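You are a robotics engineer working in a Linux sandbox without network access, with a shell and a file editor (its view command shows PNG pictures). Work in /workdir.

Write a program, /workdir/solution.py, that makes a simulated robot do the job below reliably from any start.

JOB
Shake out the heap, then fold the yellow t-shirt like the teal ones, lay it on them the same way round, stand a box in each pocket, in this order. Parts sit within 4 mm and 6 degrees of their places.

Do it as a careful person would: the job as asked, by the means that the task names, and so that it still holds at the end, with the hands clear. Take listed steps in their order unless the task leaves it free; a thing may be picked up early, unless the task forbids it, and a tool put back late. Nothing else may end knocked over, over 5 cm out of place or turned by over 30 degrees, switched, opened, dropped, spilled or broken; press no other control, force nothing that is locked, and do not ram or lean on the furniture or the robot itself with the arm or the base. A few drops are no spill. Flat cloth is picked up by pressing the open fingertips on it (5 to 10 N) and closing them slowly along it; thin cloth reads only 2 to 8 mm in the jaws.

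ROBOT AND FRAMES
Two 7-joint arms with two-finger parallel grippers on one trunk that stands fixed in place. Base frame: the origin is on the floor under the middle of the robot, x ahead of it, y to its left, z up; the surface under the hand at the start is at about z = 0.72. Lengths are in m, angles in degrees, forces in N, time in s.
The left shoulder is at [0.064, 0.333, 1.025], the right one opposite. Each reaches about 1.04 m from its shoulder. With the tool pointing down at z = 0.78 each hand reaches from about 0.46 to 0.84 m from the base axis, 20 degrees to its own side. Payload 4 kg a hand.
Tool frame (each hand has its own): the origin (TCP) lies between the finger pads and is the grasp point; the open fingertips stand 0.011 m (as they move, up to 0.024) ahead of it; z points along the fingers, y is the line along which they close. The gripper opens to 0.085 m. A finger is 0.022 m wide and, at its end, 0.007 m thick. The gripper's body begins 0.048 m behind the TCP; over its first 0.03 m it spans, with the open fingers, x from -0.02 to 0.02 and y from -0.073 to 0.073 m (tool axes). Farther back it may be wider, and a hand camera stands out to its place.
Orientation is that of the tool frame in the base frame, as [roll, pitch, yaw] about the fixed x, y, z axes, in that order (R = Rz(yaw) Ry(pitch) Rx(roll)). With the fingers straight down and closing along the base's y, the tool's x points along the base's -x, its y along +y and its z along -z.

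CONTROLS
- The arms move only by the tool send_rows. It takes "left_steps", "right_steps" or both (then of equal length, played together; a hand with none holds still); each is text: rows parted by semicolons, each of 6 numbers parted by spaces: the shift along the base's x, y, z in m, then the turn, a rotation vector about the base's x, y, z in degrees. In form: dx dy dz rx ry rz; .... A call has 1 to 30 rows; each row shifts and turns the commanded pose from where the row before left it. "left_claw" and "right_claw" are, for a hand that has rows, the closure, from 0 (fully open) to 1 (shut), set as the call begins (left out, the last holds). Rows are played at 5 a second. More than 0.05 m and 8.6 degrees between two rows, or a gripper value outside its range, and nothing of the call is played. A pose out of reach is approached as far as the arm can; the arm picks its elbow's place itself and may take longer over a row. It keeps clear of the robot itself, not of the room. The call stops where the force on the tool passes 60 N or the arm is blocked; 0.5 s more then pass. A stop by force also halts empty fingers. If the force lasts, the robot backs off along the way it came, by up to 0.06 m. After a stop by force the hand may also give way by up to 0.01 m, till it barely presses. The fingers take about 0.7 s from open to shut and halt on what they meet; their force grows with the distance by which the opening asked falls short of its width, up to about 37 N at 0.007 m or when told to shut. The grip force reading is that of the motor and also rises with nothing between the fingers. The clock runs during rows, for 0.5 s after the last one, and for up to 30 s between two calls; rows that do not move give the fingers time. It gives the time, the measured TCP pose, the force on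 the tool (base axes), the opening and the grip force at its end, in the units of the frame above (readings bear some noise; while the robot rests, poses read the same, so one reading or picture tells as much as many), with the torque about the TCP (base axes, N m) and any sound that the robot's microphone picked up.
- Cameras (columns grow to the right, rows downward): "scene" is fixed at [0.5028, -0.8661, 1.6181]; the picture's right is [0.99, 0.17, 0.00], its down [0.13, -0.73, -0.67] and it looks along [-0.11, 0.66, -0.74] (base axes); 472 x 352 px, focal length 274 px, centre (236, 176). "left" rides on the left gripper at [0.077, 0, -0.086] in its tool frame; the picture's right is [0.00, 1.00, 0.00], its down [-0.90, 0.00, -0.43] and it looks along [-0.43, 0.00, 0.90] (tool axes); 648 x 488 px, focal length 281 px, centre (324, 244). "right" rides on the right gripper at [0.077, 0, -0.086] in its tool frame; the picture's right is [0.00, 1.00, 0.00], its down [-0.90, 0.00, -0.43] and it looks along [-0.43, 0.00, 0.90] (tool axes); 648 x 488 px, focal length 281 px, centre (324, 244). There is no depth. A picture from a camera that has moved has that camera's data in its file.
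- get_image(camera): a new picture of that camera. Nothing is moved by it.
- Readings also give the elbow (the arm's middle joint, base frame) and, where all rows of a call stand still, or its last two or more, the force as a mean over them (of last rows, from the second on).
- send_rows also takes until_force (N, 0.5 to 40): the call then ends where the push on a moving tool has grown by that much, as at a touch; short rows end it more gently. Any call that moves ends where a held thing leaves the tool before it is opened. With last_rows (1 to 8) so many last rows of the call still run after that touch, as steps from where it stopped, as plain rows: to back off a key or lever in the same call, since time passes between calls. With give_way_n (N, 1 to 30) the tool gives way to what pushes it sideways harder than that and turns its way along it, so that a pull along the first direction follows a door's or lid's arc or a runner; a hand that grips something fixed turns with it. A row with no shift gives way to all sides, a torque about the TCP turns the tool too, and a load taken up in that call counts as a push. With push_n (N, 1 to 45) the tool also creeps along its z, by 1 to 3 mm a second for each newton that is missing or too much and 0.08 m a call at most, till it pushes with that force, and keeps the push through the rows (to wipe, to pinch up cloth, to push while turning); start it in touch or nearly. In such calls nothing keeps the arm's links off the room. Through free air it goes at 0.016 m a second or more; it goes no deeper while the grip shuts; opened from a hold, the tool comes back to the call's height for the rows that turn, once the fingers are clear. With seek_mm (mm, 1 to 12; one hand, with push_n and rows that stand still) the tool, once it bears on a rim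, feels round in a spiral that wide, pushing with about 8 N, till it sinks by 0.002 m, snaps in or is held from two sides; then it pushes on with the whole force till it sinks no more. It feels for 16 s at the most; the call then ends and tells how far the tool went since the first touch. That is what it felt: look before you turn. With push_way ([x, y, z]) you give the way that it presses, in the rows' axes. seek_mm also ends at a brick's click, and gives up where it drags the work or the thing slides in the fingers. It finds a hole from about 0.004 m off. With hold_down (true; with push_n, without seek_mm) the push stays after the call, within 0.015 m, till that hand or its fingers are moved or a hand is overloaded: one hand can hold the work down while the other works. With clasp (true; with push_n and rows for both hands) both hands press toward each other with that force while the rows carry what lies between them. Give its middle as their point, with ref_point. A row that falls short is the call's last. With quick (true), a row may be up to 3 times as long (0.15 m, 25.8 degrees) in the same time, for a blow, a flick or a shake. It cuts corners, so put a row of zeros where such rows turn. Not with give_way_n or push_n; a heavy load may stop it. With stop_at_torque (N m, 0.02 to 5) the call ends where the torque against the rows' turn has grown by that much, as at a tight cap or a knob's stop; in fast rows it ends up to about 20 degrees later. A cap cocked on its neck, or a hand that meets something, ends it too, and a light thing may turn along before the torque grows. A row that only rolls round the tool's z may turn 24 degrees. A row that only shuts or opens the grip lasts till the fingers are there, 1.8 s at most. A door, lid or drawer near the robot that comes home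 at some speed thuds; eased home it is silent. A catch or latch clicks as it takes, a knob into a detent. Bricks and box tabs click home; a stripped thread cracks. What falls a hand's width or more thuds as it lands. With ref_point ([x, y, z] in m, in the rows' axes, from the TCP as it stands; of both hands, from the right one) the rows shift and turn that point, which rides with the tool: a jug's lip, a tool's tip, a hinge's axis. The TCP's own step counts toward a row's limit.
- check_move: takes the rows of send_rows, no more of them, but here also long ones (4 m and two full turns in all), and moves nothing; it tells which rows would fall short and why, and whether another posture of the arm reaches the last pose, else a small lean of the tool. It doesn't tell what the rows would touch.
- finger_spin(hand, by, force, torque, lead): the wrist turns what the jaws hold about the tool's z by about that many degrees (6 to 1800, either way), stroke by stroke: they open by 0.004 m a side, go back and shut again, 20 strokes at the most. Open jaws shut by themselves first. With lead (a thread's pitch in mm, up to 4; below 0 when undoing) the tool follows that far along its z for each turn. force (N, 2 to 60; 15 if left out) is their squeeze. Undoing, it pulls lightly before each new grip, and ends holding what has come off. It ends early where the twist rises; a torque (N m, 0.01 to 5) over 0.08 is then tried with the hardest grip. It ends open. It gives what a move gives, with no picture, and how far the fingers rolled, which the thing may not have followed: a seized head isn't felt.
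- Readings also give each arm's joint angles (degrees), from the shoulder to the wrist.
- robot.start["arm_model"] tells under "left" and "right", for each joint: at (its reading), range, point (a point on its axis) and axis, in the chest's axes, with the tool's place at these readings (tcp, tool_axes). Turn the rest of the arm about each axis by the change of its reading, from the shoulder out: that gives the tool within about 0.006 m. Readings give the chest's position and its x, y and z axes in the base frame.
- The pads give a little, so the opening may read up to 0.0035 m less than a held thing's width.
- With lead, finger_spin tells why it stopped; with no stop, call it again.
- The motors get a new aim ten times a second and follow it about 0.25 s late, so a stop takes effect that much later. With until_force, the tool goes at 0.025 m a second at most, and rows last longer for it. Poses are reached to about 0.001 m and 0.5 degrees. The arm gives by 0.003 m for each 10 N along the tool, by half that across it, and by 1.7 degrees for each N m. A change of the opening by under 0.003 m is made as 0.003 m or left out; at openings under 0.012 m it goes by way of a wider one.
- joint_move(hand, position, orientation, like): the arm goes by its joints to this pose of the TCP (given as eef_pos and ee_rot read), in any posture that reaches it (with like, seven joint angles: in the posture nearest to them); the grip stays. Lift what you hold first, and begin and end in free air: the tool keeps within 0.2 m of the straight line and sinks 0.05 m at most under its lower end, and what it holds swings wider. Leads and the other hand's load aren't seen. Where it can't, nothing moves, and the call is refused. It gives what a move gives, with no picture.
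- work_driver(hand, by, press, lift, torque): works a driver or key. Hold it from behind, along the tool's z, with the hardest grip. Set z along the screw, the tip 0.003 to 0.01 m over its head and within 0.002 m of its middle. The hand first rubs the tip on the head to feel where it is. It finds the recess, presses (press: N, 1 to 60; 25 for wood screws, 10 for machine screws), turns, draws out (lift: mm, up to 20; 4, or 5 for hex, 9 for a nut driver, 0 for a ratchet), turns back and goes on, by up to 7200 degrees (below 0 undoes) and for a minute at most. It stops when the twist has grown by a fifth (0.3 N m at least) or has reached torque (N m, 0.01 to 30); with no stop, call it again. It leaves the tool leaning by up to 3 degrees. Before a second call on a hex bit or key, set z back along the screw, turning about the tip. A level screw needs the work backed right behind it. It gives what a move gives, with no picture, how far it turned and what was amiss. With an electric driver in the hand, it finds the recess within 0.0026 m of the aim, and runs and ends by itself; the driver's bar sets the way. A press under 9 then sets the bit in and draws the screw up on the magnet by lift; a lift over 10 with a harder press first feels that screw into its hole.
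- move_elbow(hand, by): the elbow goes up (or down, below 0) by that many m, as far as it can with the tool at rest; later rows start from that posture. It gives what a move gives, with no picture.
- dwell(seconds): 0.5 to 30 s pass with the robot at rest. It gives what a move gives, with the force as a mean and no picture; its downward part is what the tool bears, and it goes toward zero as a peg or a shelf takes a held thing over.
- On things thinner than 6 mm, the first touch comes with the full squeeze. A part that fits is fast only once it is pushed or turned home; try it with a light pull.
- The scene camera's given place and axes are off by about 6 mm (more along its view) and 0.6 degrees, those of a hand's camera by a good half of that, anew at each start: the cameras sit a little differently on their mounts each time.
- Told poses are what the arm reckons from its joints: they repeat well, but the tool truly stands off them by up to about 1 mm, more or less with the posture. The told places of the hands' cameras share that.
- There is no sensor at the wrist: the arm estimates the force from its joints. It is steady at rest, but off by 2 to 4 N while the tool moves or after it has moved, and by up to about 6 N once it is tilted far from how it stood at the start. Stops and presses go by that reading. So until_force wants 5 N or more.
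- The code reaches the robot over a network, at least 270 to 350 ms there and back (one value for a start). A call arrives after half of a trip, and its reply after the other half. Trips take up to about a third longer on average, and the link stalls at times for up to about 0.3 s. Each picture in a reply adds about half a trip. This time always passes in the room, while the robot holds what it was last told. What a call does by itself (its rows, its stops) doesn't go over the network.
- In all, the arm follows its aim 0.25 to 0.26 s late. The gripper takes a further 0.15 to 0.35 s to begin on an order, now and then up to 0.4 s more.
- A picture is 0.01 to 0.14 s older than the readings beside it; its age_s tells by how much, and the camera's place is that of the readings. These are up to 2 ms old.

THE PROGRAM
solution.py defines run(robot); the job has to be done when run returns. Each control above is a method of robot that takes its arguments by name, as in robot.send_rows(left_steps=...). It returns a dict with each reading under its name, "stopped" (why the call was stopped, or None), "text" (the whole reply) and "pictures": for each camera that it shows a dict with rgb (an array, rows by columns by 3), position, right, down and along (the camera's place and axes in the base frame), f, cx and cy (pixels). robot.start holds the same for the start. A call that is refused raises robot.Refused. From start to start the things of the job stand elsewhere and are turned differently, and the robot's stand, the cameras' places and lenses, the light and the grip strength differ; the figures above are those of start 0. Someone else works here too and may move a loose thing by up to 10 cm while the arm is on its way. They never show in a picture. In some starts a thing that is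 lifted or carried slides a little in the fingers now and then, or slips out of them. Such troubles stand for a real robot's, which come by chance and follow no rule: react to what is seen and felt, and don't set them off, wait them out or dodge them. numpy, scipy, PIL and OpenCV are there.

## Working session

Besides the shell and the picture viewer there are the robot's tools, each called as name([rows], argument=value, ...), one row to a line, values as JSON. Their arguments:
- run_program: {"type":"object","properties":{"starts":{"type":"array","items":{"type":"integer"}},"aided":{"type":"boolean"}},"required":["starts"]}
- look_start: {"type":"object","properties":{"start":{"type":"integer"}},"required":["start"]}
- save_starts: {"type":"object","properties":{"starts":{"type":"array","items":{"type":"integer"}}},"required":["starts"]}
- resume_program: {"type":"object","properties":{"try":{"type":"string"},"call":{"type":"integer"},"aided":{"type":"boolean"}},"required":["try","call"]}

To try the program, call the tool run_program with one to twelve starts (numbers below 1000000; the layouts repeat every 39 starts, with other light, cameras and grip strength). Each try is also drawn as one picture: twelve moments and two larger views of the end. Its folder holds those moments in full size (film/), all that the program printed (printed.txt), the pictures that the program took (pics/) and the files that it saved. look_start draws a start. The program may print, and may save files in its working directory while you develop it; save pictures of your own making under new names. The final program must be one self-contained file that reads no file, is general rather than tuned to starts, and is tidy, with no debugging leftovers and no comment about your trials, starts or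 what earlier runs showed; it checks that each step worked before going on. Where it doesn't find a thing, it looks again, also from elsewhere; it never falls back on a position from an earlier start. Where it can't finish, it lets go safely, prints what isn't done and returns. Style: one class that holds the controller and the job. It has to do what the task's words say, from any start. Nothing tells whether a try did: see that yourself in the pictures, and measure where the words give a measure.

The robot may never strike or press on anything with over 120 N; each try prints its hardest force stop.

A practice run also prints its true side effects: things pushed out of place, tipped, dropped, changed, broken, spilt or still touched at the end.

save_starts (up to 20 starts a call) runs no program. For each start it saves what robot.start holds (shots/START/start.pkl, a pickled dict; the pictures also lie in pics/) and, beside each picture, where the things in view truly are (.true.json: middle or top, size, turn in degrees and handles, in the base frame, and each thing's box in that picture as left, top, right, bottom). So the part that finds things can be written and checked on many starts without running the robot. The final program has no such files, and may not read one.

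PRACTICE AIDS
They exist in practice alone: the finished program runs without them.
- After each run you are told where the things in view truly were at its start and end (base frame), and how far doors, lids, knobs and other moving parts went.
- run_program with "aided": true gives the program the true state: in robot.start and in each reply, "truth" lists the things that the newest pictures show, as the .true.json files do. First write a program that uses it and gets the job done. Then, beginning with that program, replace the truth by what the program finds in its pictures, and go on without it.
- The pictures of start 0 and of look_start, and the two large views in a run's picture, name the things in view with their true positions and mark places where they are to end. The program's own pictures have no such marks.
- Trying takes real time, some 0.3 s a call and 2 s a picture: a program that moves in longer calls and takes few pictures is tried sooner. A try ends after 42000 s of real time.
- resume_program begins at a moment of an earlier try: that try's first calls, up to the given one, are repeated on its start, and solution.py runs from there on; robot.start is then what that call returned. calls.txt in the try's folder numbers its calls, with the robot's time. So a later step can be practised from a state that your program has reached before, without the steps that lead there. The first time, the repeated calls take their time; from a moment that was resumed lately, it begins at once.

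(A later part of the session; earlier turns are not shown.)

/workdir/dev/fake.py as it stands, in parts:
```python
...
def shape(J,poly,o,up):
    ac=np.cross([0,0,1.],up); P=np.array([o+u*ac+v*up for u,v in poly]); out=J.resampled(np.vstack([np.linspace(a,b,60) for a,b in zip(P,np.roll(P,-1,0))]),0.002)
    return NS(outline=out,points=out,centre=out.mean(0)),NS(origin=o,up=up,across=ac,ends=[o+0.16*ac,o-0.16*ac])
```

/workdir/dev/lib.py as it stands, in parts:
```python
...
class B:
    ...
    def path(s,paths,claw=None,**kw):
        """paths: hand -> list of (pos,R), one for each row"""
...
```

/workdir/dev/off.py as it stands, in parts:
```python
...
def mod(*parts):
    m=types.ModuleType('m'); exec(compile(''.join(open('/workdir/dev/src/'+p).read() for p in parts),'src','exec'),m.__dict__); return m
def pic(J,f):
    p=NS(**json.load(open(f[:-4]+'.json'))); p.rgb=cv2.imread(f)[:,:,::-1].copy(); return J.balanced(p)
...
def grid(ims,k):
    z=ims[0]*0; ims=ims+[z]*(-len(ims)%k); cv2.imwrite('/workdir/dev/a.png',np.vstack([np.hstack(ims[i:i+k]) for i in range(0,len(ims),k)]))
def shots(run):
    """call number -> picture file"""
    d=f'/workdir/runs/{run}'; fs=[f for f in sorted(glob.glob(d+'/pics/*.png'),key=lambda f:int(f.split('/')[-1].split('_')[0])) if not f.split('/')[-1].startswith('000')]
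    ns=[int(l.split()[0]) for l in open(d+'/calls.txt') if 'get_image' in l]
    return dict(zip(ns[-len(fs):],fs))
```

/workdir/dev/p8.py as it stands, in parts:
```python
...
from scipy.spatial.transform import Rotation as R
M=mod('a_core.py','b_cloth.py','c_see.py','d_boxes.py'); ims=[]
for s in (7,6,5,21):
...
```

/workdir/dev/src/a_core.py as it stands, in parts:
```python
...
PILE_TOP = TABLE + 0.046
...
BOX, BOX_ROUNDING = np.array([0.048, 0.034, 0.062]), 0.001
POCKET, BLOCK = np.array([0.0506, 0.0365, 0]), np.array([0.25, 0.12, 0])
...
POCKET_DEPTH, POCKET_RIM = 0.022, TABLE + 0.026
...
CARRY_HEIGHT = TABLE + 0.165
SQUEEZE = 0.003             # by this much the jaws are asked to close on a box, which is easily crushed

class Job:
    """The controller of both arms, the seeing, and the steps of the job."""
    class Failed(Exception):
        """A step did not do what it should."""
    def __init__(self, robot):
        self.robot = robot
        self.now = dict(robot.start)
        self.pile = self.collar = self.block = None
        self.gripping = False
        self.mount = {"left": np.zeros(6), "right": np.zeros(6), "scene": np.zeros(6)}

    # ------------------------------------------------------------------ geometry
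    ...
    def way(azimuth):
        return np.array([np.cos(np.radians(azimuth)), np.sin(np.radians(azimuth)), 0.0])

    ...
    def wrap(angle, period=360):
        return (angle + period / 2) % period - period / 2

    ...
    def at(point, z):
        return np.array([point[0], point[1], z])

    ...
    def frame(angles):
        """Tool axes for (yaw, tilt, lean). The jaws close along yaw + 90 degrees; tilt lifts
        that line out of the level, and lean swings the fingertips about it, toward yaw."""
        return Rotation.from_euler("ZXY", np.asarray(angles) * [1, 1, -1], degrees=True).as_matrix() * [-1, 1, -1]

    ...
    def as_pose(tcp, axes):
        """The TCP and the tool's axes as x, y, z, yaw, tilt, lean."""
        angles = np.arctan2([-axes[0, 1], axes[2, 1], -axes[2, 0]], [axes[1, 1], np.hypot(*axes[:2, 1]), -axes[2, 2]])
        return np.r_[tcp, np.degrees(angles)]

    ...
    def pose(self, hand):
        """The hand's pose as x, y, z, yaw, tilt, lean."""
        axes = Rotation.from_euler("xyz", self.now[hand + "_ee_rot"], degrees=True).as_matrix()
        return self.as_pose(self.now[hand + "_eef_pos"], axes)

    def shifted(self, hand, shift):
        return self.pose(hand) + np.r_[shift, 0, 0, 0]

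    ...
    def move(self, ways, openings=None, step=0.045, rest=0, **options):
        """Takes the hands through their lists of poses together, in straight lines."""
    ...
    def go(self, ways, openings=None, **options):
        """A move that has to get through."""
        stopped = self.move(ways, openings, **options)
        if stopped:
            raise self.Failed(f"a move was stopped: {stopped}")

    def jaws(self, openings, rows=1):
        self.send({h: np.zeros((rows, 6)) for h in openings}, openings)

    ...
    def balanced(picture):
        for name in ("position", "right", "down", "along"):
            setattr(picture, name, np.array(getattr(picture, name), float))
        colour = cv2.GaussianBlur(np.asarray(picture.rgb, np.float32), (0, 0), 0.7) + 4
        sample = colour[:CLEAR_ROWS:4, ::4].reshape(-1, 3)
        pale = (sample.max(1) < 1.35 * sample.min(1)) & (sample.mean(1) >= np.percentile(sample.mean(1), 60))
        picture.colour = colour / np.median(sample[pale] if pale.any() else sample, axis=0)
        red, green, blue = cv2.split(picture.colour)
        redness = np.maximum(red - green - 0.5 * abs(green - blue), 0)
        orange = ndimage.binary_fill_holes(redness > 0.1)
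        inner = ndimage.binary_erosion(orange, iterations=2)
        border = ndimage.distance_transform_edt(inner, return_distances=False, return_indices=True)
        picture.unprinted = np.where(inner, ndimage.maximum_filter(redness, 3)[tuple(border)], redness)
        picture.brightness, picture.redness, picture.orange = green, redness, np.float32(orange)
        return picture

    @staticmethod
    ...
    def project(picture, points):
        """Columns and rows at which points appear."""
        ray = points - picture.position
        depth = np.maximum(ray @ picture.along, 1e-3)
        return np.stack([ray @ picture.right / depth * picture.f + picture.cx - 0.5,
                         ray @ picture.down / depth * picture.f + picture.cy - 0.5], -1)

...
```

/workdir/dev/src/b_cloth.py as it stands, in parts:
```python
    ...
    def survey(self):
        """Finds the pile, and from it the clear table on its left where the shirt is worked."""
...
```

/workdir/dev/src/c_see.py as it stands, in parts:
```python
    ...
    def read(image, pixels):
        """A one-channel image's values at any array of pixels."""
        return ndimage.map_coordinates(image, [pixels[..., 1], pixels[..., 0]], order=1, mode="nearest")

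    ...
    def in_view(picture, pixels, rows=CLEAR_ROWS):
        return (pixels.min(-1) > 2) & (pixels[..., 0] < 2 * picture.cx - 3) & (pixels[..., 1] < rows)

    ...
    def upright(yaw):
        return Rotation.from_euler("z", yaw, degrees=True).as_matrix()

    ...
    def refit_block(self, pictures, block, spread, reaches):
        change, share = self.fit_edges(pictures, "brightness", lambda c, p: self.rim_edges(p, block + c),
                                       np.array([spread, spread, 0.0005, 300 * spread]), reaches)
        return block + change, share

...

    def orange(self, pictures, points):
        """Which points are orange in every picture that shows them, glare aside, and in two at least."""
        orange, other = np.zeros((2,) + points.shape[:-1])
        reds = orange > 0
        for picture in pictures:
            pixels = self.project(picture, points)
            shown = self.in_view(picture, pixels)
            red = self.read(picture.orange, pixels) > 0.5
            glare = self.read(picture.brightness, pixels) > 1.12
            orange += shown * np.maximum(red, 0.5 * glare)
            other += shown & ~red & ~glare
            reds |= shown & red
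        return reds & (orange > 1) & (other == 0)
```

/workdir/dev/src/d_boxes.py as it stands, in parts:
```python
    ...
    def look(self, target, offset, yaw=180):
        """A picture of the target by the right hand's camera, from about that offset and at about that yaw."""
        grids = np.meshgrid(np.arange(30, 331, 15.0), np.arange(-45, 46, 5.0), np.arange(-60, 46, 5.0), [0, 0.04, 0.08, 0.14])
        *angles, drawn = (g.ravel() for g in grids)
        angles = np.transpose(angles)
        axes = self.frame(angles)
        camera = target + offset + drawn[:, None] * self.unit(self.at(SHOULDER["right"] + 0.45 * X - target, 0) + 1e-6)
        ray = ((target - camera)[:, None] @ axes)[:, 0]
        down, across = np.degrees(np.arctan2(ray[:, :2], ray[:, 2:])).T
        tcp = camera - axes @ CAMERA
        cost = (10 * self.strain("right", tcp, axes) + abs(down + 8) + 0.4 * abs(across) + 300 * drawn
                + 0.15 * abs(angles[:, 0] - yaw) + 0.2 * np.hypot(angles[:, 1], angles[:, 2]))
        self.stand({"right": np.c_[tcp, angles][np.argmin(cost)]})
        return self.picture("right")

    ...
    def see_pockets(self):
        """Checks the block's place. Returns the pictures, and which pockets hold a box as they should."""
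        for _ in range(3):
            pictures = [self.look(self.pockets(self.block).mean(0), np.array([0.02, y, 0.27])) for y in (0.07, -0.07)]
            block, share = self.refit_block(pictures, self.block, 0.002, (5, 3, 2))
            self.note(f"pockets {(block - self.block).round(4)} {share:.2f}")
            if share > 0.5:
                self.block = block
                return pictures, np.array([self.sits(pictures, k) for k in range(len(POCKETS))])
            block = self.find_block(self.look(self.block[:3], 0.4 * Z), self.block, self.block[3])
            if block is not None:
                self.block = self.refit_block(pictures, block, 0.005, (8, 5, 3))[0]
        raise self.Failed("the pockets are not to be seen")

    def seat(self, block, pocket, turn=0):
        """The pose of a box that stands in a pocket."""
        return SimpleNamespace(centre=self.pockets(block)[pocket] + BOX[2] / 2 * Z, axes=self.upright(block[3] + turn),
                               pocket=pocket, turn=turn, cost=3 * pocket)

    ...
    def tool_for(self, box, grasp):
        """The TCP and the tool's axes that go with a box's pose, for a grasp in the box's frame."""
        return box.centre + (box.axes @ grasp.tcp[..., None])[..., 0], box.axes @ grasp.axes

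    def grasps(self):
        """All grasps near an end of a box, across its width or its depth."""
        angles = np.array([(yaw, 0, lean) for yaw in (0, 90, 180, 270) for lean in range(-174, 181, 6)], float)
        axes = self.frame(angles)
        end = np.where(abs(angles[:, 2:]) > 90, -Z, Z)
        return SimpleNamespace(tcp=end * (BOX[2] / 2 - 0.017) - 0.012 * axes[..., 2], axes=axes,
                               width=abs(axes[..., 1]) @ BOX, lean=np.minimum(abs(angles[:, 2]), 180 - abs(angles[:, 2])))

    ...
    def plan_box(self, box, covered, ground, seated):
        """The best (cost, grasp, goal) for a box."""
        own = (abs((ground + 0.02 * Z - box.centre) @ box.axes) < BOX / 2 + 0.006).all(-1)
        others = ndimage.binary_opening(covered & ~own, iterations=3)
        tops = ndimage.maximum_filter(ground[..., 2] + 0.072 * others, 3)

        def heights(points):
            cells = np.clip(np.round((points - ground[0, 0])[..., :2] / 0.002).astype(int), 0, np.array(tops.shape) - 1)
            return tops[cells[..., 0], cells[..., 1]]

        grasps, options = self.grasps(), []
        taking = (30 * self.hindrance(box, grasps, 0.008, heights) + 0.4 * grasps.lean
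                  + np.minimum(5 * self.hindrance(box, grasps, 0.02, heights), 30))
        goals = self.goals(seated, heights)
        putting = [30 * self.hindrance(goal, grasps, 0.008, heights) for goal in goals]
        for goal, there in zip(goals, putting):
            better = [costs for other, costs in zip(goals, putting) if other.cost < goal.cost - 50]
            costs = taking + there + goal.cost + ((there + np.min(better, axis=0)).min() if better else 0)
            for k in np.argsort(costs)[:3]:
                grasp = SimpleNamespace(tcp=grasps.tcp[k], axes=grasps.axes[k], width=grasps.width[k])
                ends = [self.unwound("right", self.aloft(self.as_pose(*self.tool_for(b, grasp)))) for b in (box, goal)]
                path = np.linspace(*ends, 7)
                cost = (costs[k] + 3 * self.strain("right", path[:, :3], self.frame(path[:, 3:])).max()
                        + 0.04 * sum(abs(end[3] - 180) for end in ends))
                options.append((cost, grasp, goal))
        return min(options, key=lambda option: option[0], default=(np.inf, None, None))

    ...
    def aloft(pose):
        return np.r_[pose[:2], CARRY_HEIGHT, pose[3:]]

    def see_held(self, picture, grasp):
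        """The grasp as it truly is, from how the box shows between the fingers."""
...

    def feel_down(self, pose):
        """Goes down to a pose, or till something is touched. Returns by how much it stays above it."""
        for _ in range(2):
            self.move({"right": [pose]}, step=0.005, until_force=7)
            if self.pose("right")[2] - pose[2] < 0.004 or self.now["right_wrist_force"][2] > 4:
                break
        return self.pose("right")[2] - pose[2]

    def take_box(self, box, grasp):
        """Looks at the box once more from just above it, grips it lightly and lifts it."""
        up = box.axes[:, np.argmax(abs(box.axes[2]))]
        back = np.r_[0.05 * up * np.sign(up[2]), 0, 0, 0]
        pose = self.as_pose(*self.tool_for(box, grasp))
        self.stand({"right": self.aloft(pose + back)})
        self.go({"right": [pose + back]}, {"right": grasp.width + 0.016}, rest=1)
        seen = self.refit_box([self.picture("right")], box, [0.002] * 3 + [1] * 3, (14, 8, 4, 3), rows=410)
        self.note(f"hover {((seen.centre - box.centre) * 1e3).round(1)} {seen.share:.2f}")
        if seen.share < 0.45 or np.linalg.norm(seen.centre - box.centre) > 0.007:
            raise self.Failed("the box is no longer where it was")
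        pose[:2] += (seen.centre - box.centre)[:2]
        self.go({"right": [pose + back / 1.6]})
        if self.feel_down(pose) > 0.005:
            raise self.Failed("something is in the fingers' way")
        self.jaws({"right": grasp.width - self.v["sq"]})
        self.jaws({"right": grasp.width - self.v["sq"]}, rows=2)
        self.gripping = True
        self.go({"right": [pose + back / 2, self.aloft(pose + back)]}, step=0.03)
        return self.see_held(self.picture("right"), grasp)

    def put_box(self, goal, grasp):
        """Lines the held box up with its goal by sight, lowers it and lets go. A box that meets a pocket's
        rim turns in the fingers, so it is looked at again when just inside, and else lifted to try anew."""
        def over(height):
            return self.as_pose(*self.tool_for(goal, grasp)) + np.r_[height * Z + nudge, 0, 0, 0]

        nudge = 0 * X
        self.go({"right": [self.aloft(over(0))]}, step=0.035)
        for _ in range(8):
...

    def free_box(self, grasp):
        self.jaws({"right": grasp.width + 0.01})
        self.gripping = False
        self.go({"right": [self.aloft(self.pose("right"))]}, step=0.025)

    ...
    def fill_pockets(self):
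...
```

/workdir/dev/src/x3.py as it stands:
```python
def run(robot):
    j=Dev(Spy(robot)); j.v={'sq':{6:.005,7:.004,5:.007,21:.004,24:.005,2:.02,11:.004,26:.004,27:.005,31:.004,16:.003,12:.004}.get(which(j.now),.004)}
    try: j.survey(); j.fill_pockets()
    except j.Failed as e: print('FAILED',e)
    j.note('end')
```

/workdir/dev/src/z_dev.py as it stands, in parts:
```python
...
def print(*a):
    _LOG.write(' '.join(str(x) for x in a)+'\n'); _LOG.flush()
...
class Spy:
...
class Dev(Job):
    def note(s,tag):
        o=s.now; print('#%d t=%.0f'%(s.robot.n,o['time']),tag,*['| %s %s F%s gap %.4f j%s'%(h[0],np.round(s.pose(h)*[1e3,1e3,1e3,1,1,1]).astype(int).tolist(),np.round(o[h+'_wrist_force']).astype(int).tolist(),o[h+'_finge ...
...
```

View /workdir/dev/a.png

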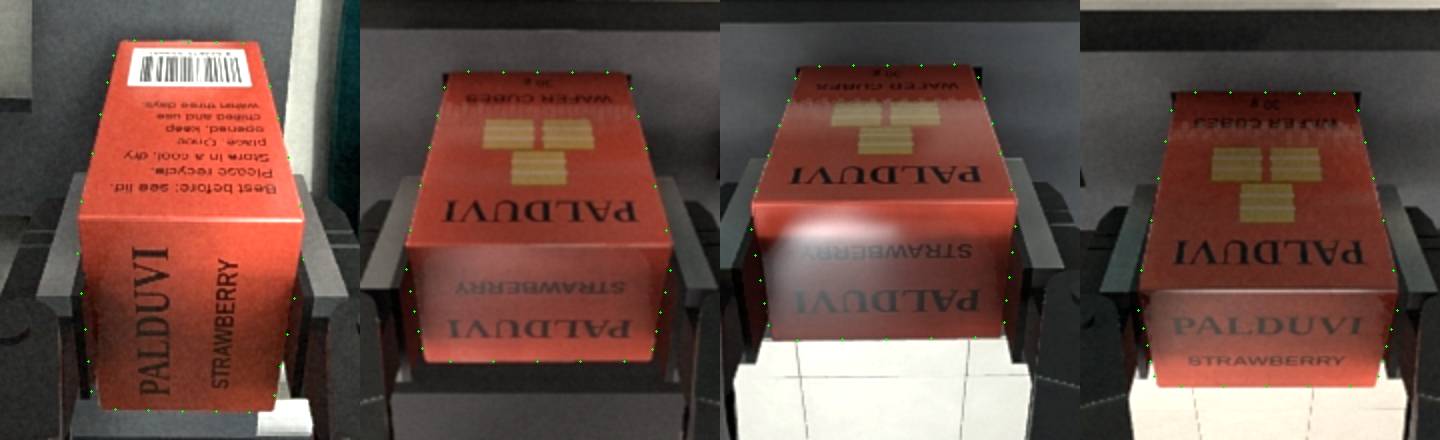

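```bash
cd /workdir/dev; cut -c1-150 ../runs/017_start26/log.txt | grep -v -E "held|rim|aim|tried|hover" | tail -32 | cut -c1-170; tail -45 ../runs/017_start26/calls.txt | cut -c1-60 | awk '{printf "%s:%s ", $1, $4}'; head -3 ../runs/017_start26/calls.txt | cut -c1-150
```

```text
#152 t=243 above 0.0004 | r [353, -460, 776, 180, 0, 10] F[-2, -1, 1] gap 0.0468 j[1, 5, 16, 33]
#158 t=252 pockets [ 0.0016 -0.0002 -0.0002  0.1154] 0.92
#158 t=252 sits 1 [ 0.6 -0.6  1.2] 2.3 0.78
#158 t=252 sits 2 [-0.2  0.4  0. ] 2.3 0.83
#176 t=281 pockets [-0.0003 -0.0001  0.0002 -0.0233] 0.89
#176 t=281 sits 1 [ 0.5 -0.7  1.6] 2.7 0.77
#176 t=281 sits 2 [-0.2  0.5  0.2] 2.3 0.80
#194 t=309 pockets [0.0003 0.0001 0.0002 0.0058] 0.85
#194 t=309 sits 1 [ 0.3 -0.6  1.6] 2.7 0.80
#194 t=309 sits 2 [-0.3  0.6  0.1] 2.2 0.82
#212 t=339 pockets [-0.0003  0.0002 -0.0004  0.0181] 0.89
#212 t=339 sits 0 [0.7 1.1 1. ] 1.0 0.87
#212 t=339 sits 1 [ 0.7 -0.4  1.4] 2.0 0.87
#212 t=339 sits 2 [-0.2  0.3  0. ] 2.1 0.83
#230 t=367 pockets [ 0.0001 -0.0001 -0.0003 -0.0118] 0.91
#230 t=367 sits 0 [0.7 1.2 1. ] 1.2 0.87
#230 t=367 sits 1 [ 0.4 -0.7  1.2] 2.6 0.77
#230 t=367 sits 2 [-0.3  0.2 -0. ] 2.0 0.82
#248 t=396 pockets [ 0.     -0.0003  0.      0.0899] 0.92
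#248 t=396 sits 0 [0.6 1.1 1.5] 1.1 0.87
#248 t=396 sits 1 [ 0.4 -1.2  1.9] 3.6 0.85
#248 t=396 sits 2 [-0.3  0.4  0.5] 2.2 0.83
#266 t=426 pockets [-1.000e-04  2.000e-04  2.000e-04 -1.126e-01] 0.88
#266 t=426 sits 0 [0.9 1.2 1.5] 1.1 0.87
#266 t=426 sits 1 [ 0.5 -0.1  1.6] 1.3 0.88
#266 t=426 sits 2 [0.1 0.4 0.3] 1.9 0.83
#284 t=455 pockets [ 0.      0.     -0.0002  0.0665] 0.89
#284 t=455 sits 0 [0.8 1.  1.4] 1.1 0.88
#284 t=455 sits 1 [ 0.4 -0.6  1.7] 2.4 0.85
#284 t=455 sits 2 [-0.2  0.4  0.4] 1.8 0.83
FAILED not every pocket holds a box
#298 t=477 end
254:get_image 255:send_rows 256:get_image 257:send_rows 258:get_image 259:send_rows 260:get_image 261:send_rows 262:get_image 263:send_rows 264:get_image 265:send_rows 266:get_image 267:send_rows 268:get_image 269:send_rows 270:get_image 271:send_rows 272:get_image 273:send_rows 274:get_image 275:send_rows 276:get_image 277:send_rows 278:get_image 279:send_rows 280:get_image 281:send_rows 282:get_image 283:send_rows 284:get_image 285:send_rows 286:get_image 287:send_rows 288:get_image 289:send_rows 290:get_image 291:send_rows 292:get_image 293:send_rows 294:get_image 295:send_rows 296:get_image 297:send_rows 298:get_image 1 7.9 s joint_move
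2 16.5 s joint_move
3 17.7 s send_rows
```

```bash
cd /workdir/dev; cat > p9.py <<'E'
from off import *
import re
M=mod('a_core.py','b_cloth.py','c_see.py','d_boxes.py'); J=M.Job(NS(start={})); S=shots('017_start26')
ims=[]
for k in (192,194,196,198,200,202,204,206,208):
    p=pic(J,S[k]); im=p.rgb[:300,:,::-1].copy(); cs,_=cv2.findContours(p.orange[:300].astype('u1'),cv2.RETR_LIST,cv2.CHAIN_APPROX_NONE); cv2.drawContours(im,cs,-1,(0,255,0),1)
    cv2.putText(im,str(k),(5,20),0,.7,(255,0,0),2); ims.append(im[:,70:580])
grid(ims,3)
E
python3 p9.py
```

```text
(no output)
```

View /workdir/dev/a.png

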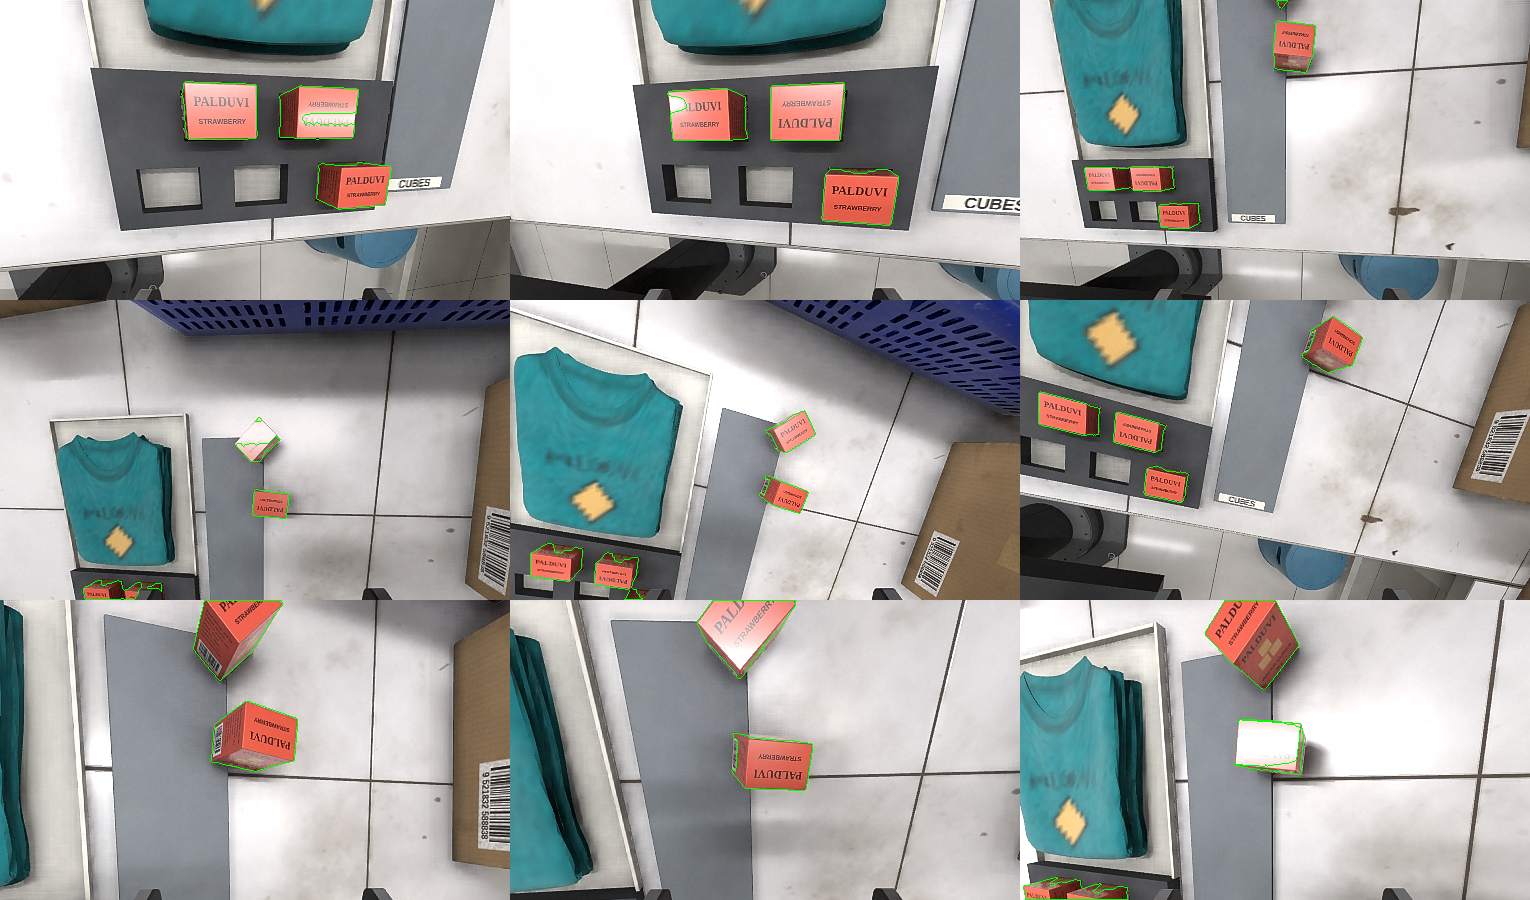

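```bash
cd /workdir/dev; python3 - <<'E'
def sub(p,a,b):
    s=open(p).read(); assert s.count(a)==1,(p,a,s.count(a)); open(p,'w').write(s.replace(a,b))
def between(p,a,b,new):
    s=open(p).read(); i=s.index(a); j=s.index(b,i) if b else len(s); open(p,'w').write(s[:i]+new+s[j:])
A,C,D='src/a_core.py','src/c_see.py','src/d_boxes.py'
sub(A,"        picture.brightness, picture.redness, picture.orange = green, redness, np.float32(orange)\n",
"""        picture.brightness, picture.redness, picture.orange = green, redness, np.float32(orange)
        picture.glare = np.float32((green > 1.12) | (colour[..., 0] > 252))
""")
sub(A,"        self.gripping = False\n","        self.gripping = False\n        self.chance = np.random.default_rng(0)\n")
sub(A,"SQUEEZE = 0.003 ","SQUEEZE = 0.0045")
between(C,"    def orange(self",None,'''    def orange(self, pictures, points):
        """Which points are orange in every picture that shows them, glare aside, and in half of them at least."""
        shown, red, other = np.zeros((3,) + points.shape[:-1])
        for picture in pictures:
            pixels = self.project(picture, points)
            inside, orange = self.in_view(picture, pixels), self.read(picture.orange, pixels) > 0.5
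            shown += inside
            red += inside & orange
            other += inside & ~orange & (self.read(picture.glare, pixels) < 0.5)
        return (shown > 1) & (2 * red >= shown) & (other == 0)
''')
sub(D,'''        """A picture of the target by the right hand's camera, from about that offset and at about that yaw."""
''','''        """A picture of the target by the right hand's camera, from about that offset and at about that yaw.
        No two looks are from quite the same place, so that glare never hides a thing for long."""
        offset = offset + np.r_[self.chance.uniform(-0.02, 0.02, 2), 0]
''')
sub(D,'''                self.block = block
                return''','''                self.block, self.collar = block, self.way(block[3] + 90)
                self.pile = self.at(block[:3] + 0.22 * self.collar, PILE_TOP)
                return''')
sub(D,"+ 0.4 * grasps.lean\n","+ 0.4 * grasps.lean\n                  + self.chance.uniform(0, 2, len(grasps.lean))\n")
between(D,"    def feel_down(","    def take_box",'''    def feel_down(self, pose, force=7):
        """Goes down to a pose, or till something is touched. Returns by how much it stays above it."""
        for _ in range(2):
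            self.move({"right": [pose]}, step=0.005, until_force=force)
            if self.pose("right")[2] - pose[2] < 0.004 or self.now["right_wrist_force"][2] > force - 3:
                break
        return self.pose("right")[2] - pose[2]

''')
sub(D,'''        self.jaws({"right": grasp.width - self.v["sq"]})
        self.jaws({"right": grasp.width - self.v["sq"]}, rows=2)
''','''        self.jaws({"right": grasp.width - SQUEEZE})
        self.jaws({"right": grasp.width - SQUEEZE}, rows=2)
''')
between(D,"    def put_box(","    def free_box",'''    def corner_first(self, seat, grasp):
        """Poses that dip one corner of the tilted box into the pocket, slide it into the pocket's corner,
        and there set the box upright."""
        options = []
        for corner in np.array([(1, 1, 0), (1, -1, 0), (-1, 1, 0), (-1, -1, 0)]):
            nook = seat.centre + seat.axes @ (corner * POCKET / 2) + (POCKET_DEPTH - BOX[2] / 2) * Z
            poses = []
            for inset, height, tilted in ((4, 6, 1), (4, -3.5, 1), (4, -3.5, 1), (0.4, -3.5, 1), (0.4, -3.5, 1),
                                          (0.2, -3.5, 0.5), (0.2, -3.5, 0), (0.2, -3.5, 0), (0.8, -7, 0)):
                axes = seat.axes @ Rotation.from_rotvec(tilted * np.cross(Z, corner) * [9, 6, 0], degrees=True).as_matrix()
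                centre = nook + (height * Z - inset * seat.axes @ corner) / 1000 - axes @ ((corner - Z) * BOX / 2)
                poses.append(self.as_pose(*self.tool_for(SimpleNamespace(centre=centre, axes=axes), grasp)))
            strain = self.strain("right", poses[1][:3], self.frame(poses[1][3:]))
            options.append((strain - corner @ grasp.axes[:, 0], poses))
        return min(options, key=lambda option: option[0])[1]

    def put_box(self, goal, grasp):
        """Lines the held box up with its goal by sight, lowers it and lets go. A box that meets a pocket's
        rim turns in the fingers, so it is looked at again when just inside, and else lifted to try anew."""
        def over(height):
            return self.as_pose(*self.tool_for(goal, grasp)) + np.r_[height * Z, 0, 0, 0]

        self.go({"right": [self.aloft(over(0))]}, step=0.035)
        for _ in range(6):
            aim = over(POCKET_DEPTH + 0.012)
            self.go({"right": [aim]}, step=0.02, rest=1)
            picture = self.picture("right")
            grasp = self.see_held(picture, grasp)
            if goal.pocket is not None:
                block, share = self.refit_block([picture], self.block, 0.001, (8, 4, 3))
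                self.note(f"rim {((block - self.block) * 1e3).round(1)} {share:.2f}")
                if share < 0.35:
                    raise self.Failed("the pockets are no longer where they were")
                goal = self.seat(block, goal.pocket, goal.turn)
                if np.linalg.norm(self.wrap(over(POCKET_DEPTH + 0.012) - aim) / [1, 1, 1, 1000, 1000, 1000]) > 0.008:
                    continue
                self.go({"right": self.corner_first(goal, grasp)}, step=0.004)
                seen = self.see_held(self.picture("right"), grasp)
                feet = [(-BOX[2] / 2 * Z - g.tcp) @ g.axes for g in (grasp, seen)]
                self.note(f"tried {((feet[1] - feet[0]) * 1e3).round(1)}")
                if np.linalg.norm(feet[1] - feet[0]) > 0.004:
                    self.go({"right": [self.shifted("right", 0.02 * Z)]}, step=0.01)
                    grasp = seen
                    continue
            above = self.feel_down(over(-0.001), 7 if goal.pocket is None else 12)
            self.note(f"above {above:.4f}")
            if above < 0.008:
                return self.free_box(grasp)
        raise self.Failed("the box would not go down into its place")

''')
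open('src/x3.py','w').write('''def run(robot):
    j=Dev(Spy(robot))
    try: j.survey(); j.fill_pockets()
    except j.Failed as e: print('FAILED',e)
    j.note('end')
''')
E
./mk.sh a_core.py b_cloth.py c_see.py d_boxes.py z_dev.py x3.py
python3 - <<'E'
import sys; sys.path.insert(0,'/workdir/dev')
from off import *
M=mod('a_core.py','b_cloth.py','c_see.py','d_boxes.py'); J=M.Job(NS(start={})); blk=np.array([.35,-.33,.746,-90.]); G=J.grasps()
k=29; g=NS(tcp=G.tcp[k],axes=G.axes[k],width=G.width[k]); s=J.seat(blk,1)
print(J.as_pose(*J.tool_for(s,g)).round(4)); print(np.array(J.corner_first(s,g)).round(4))
E
```

```text
[  0.407  -0.29    0.781 -90.      0.     -0.   ]
[[  0.4136  -0.2865   0.8131 -90.4757  -8.9834   6.0497]
 [  0.4136  -0.2865   0.8036 -90.4757  -8.9834   6.0497]
 [  0.4136  -0.2865   0.8036 -90.4757  -8.9834   6.0497]
 [  0.4172  -0.2829   0.8036 -90.4757  -8.9834   6.0497]
 [  0.4172  -0.2829   0.8036 -90.4757  -8.9834   6.0497]
 [  0.4126  -0.2859   0.8018 -90.1181  -4.4979   3.0062]
 [  0.408   -0.2889   0.7995 -90.       0.      -0.    ]
 [  0.408   -0.2889   0.7995 -90.       0.      -0.    ]
 [  0.4074  -0.2895   0.796  -90.       0.      -0.    ]]
```

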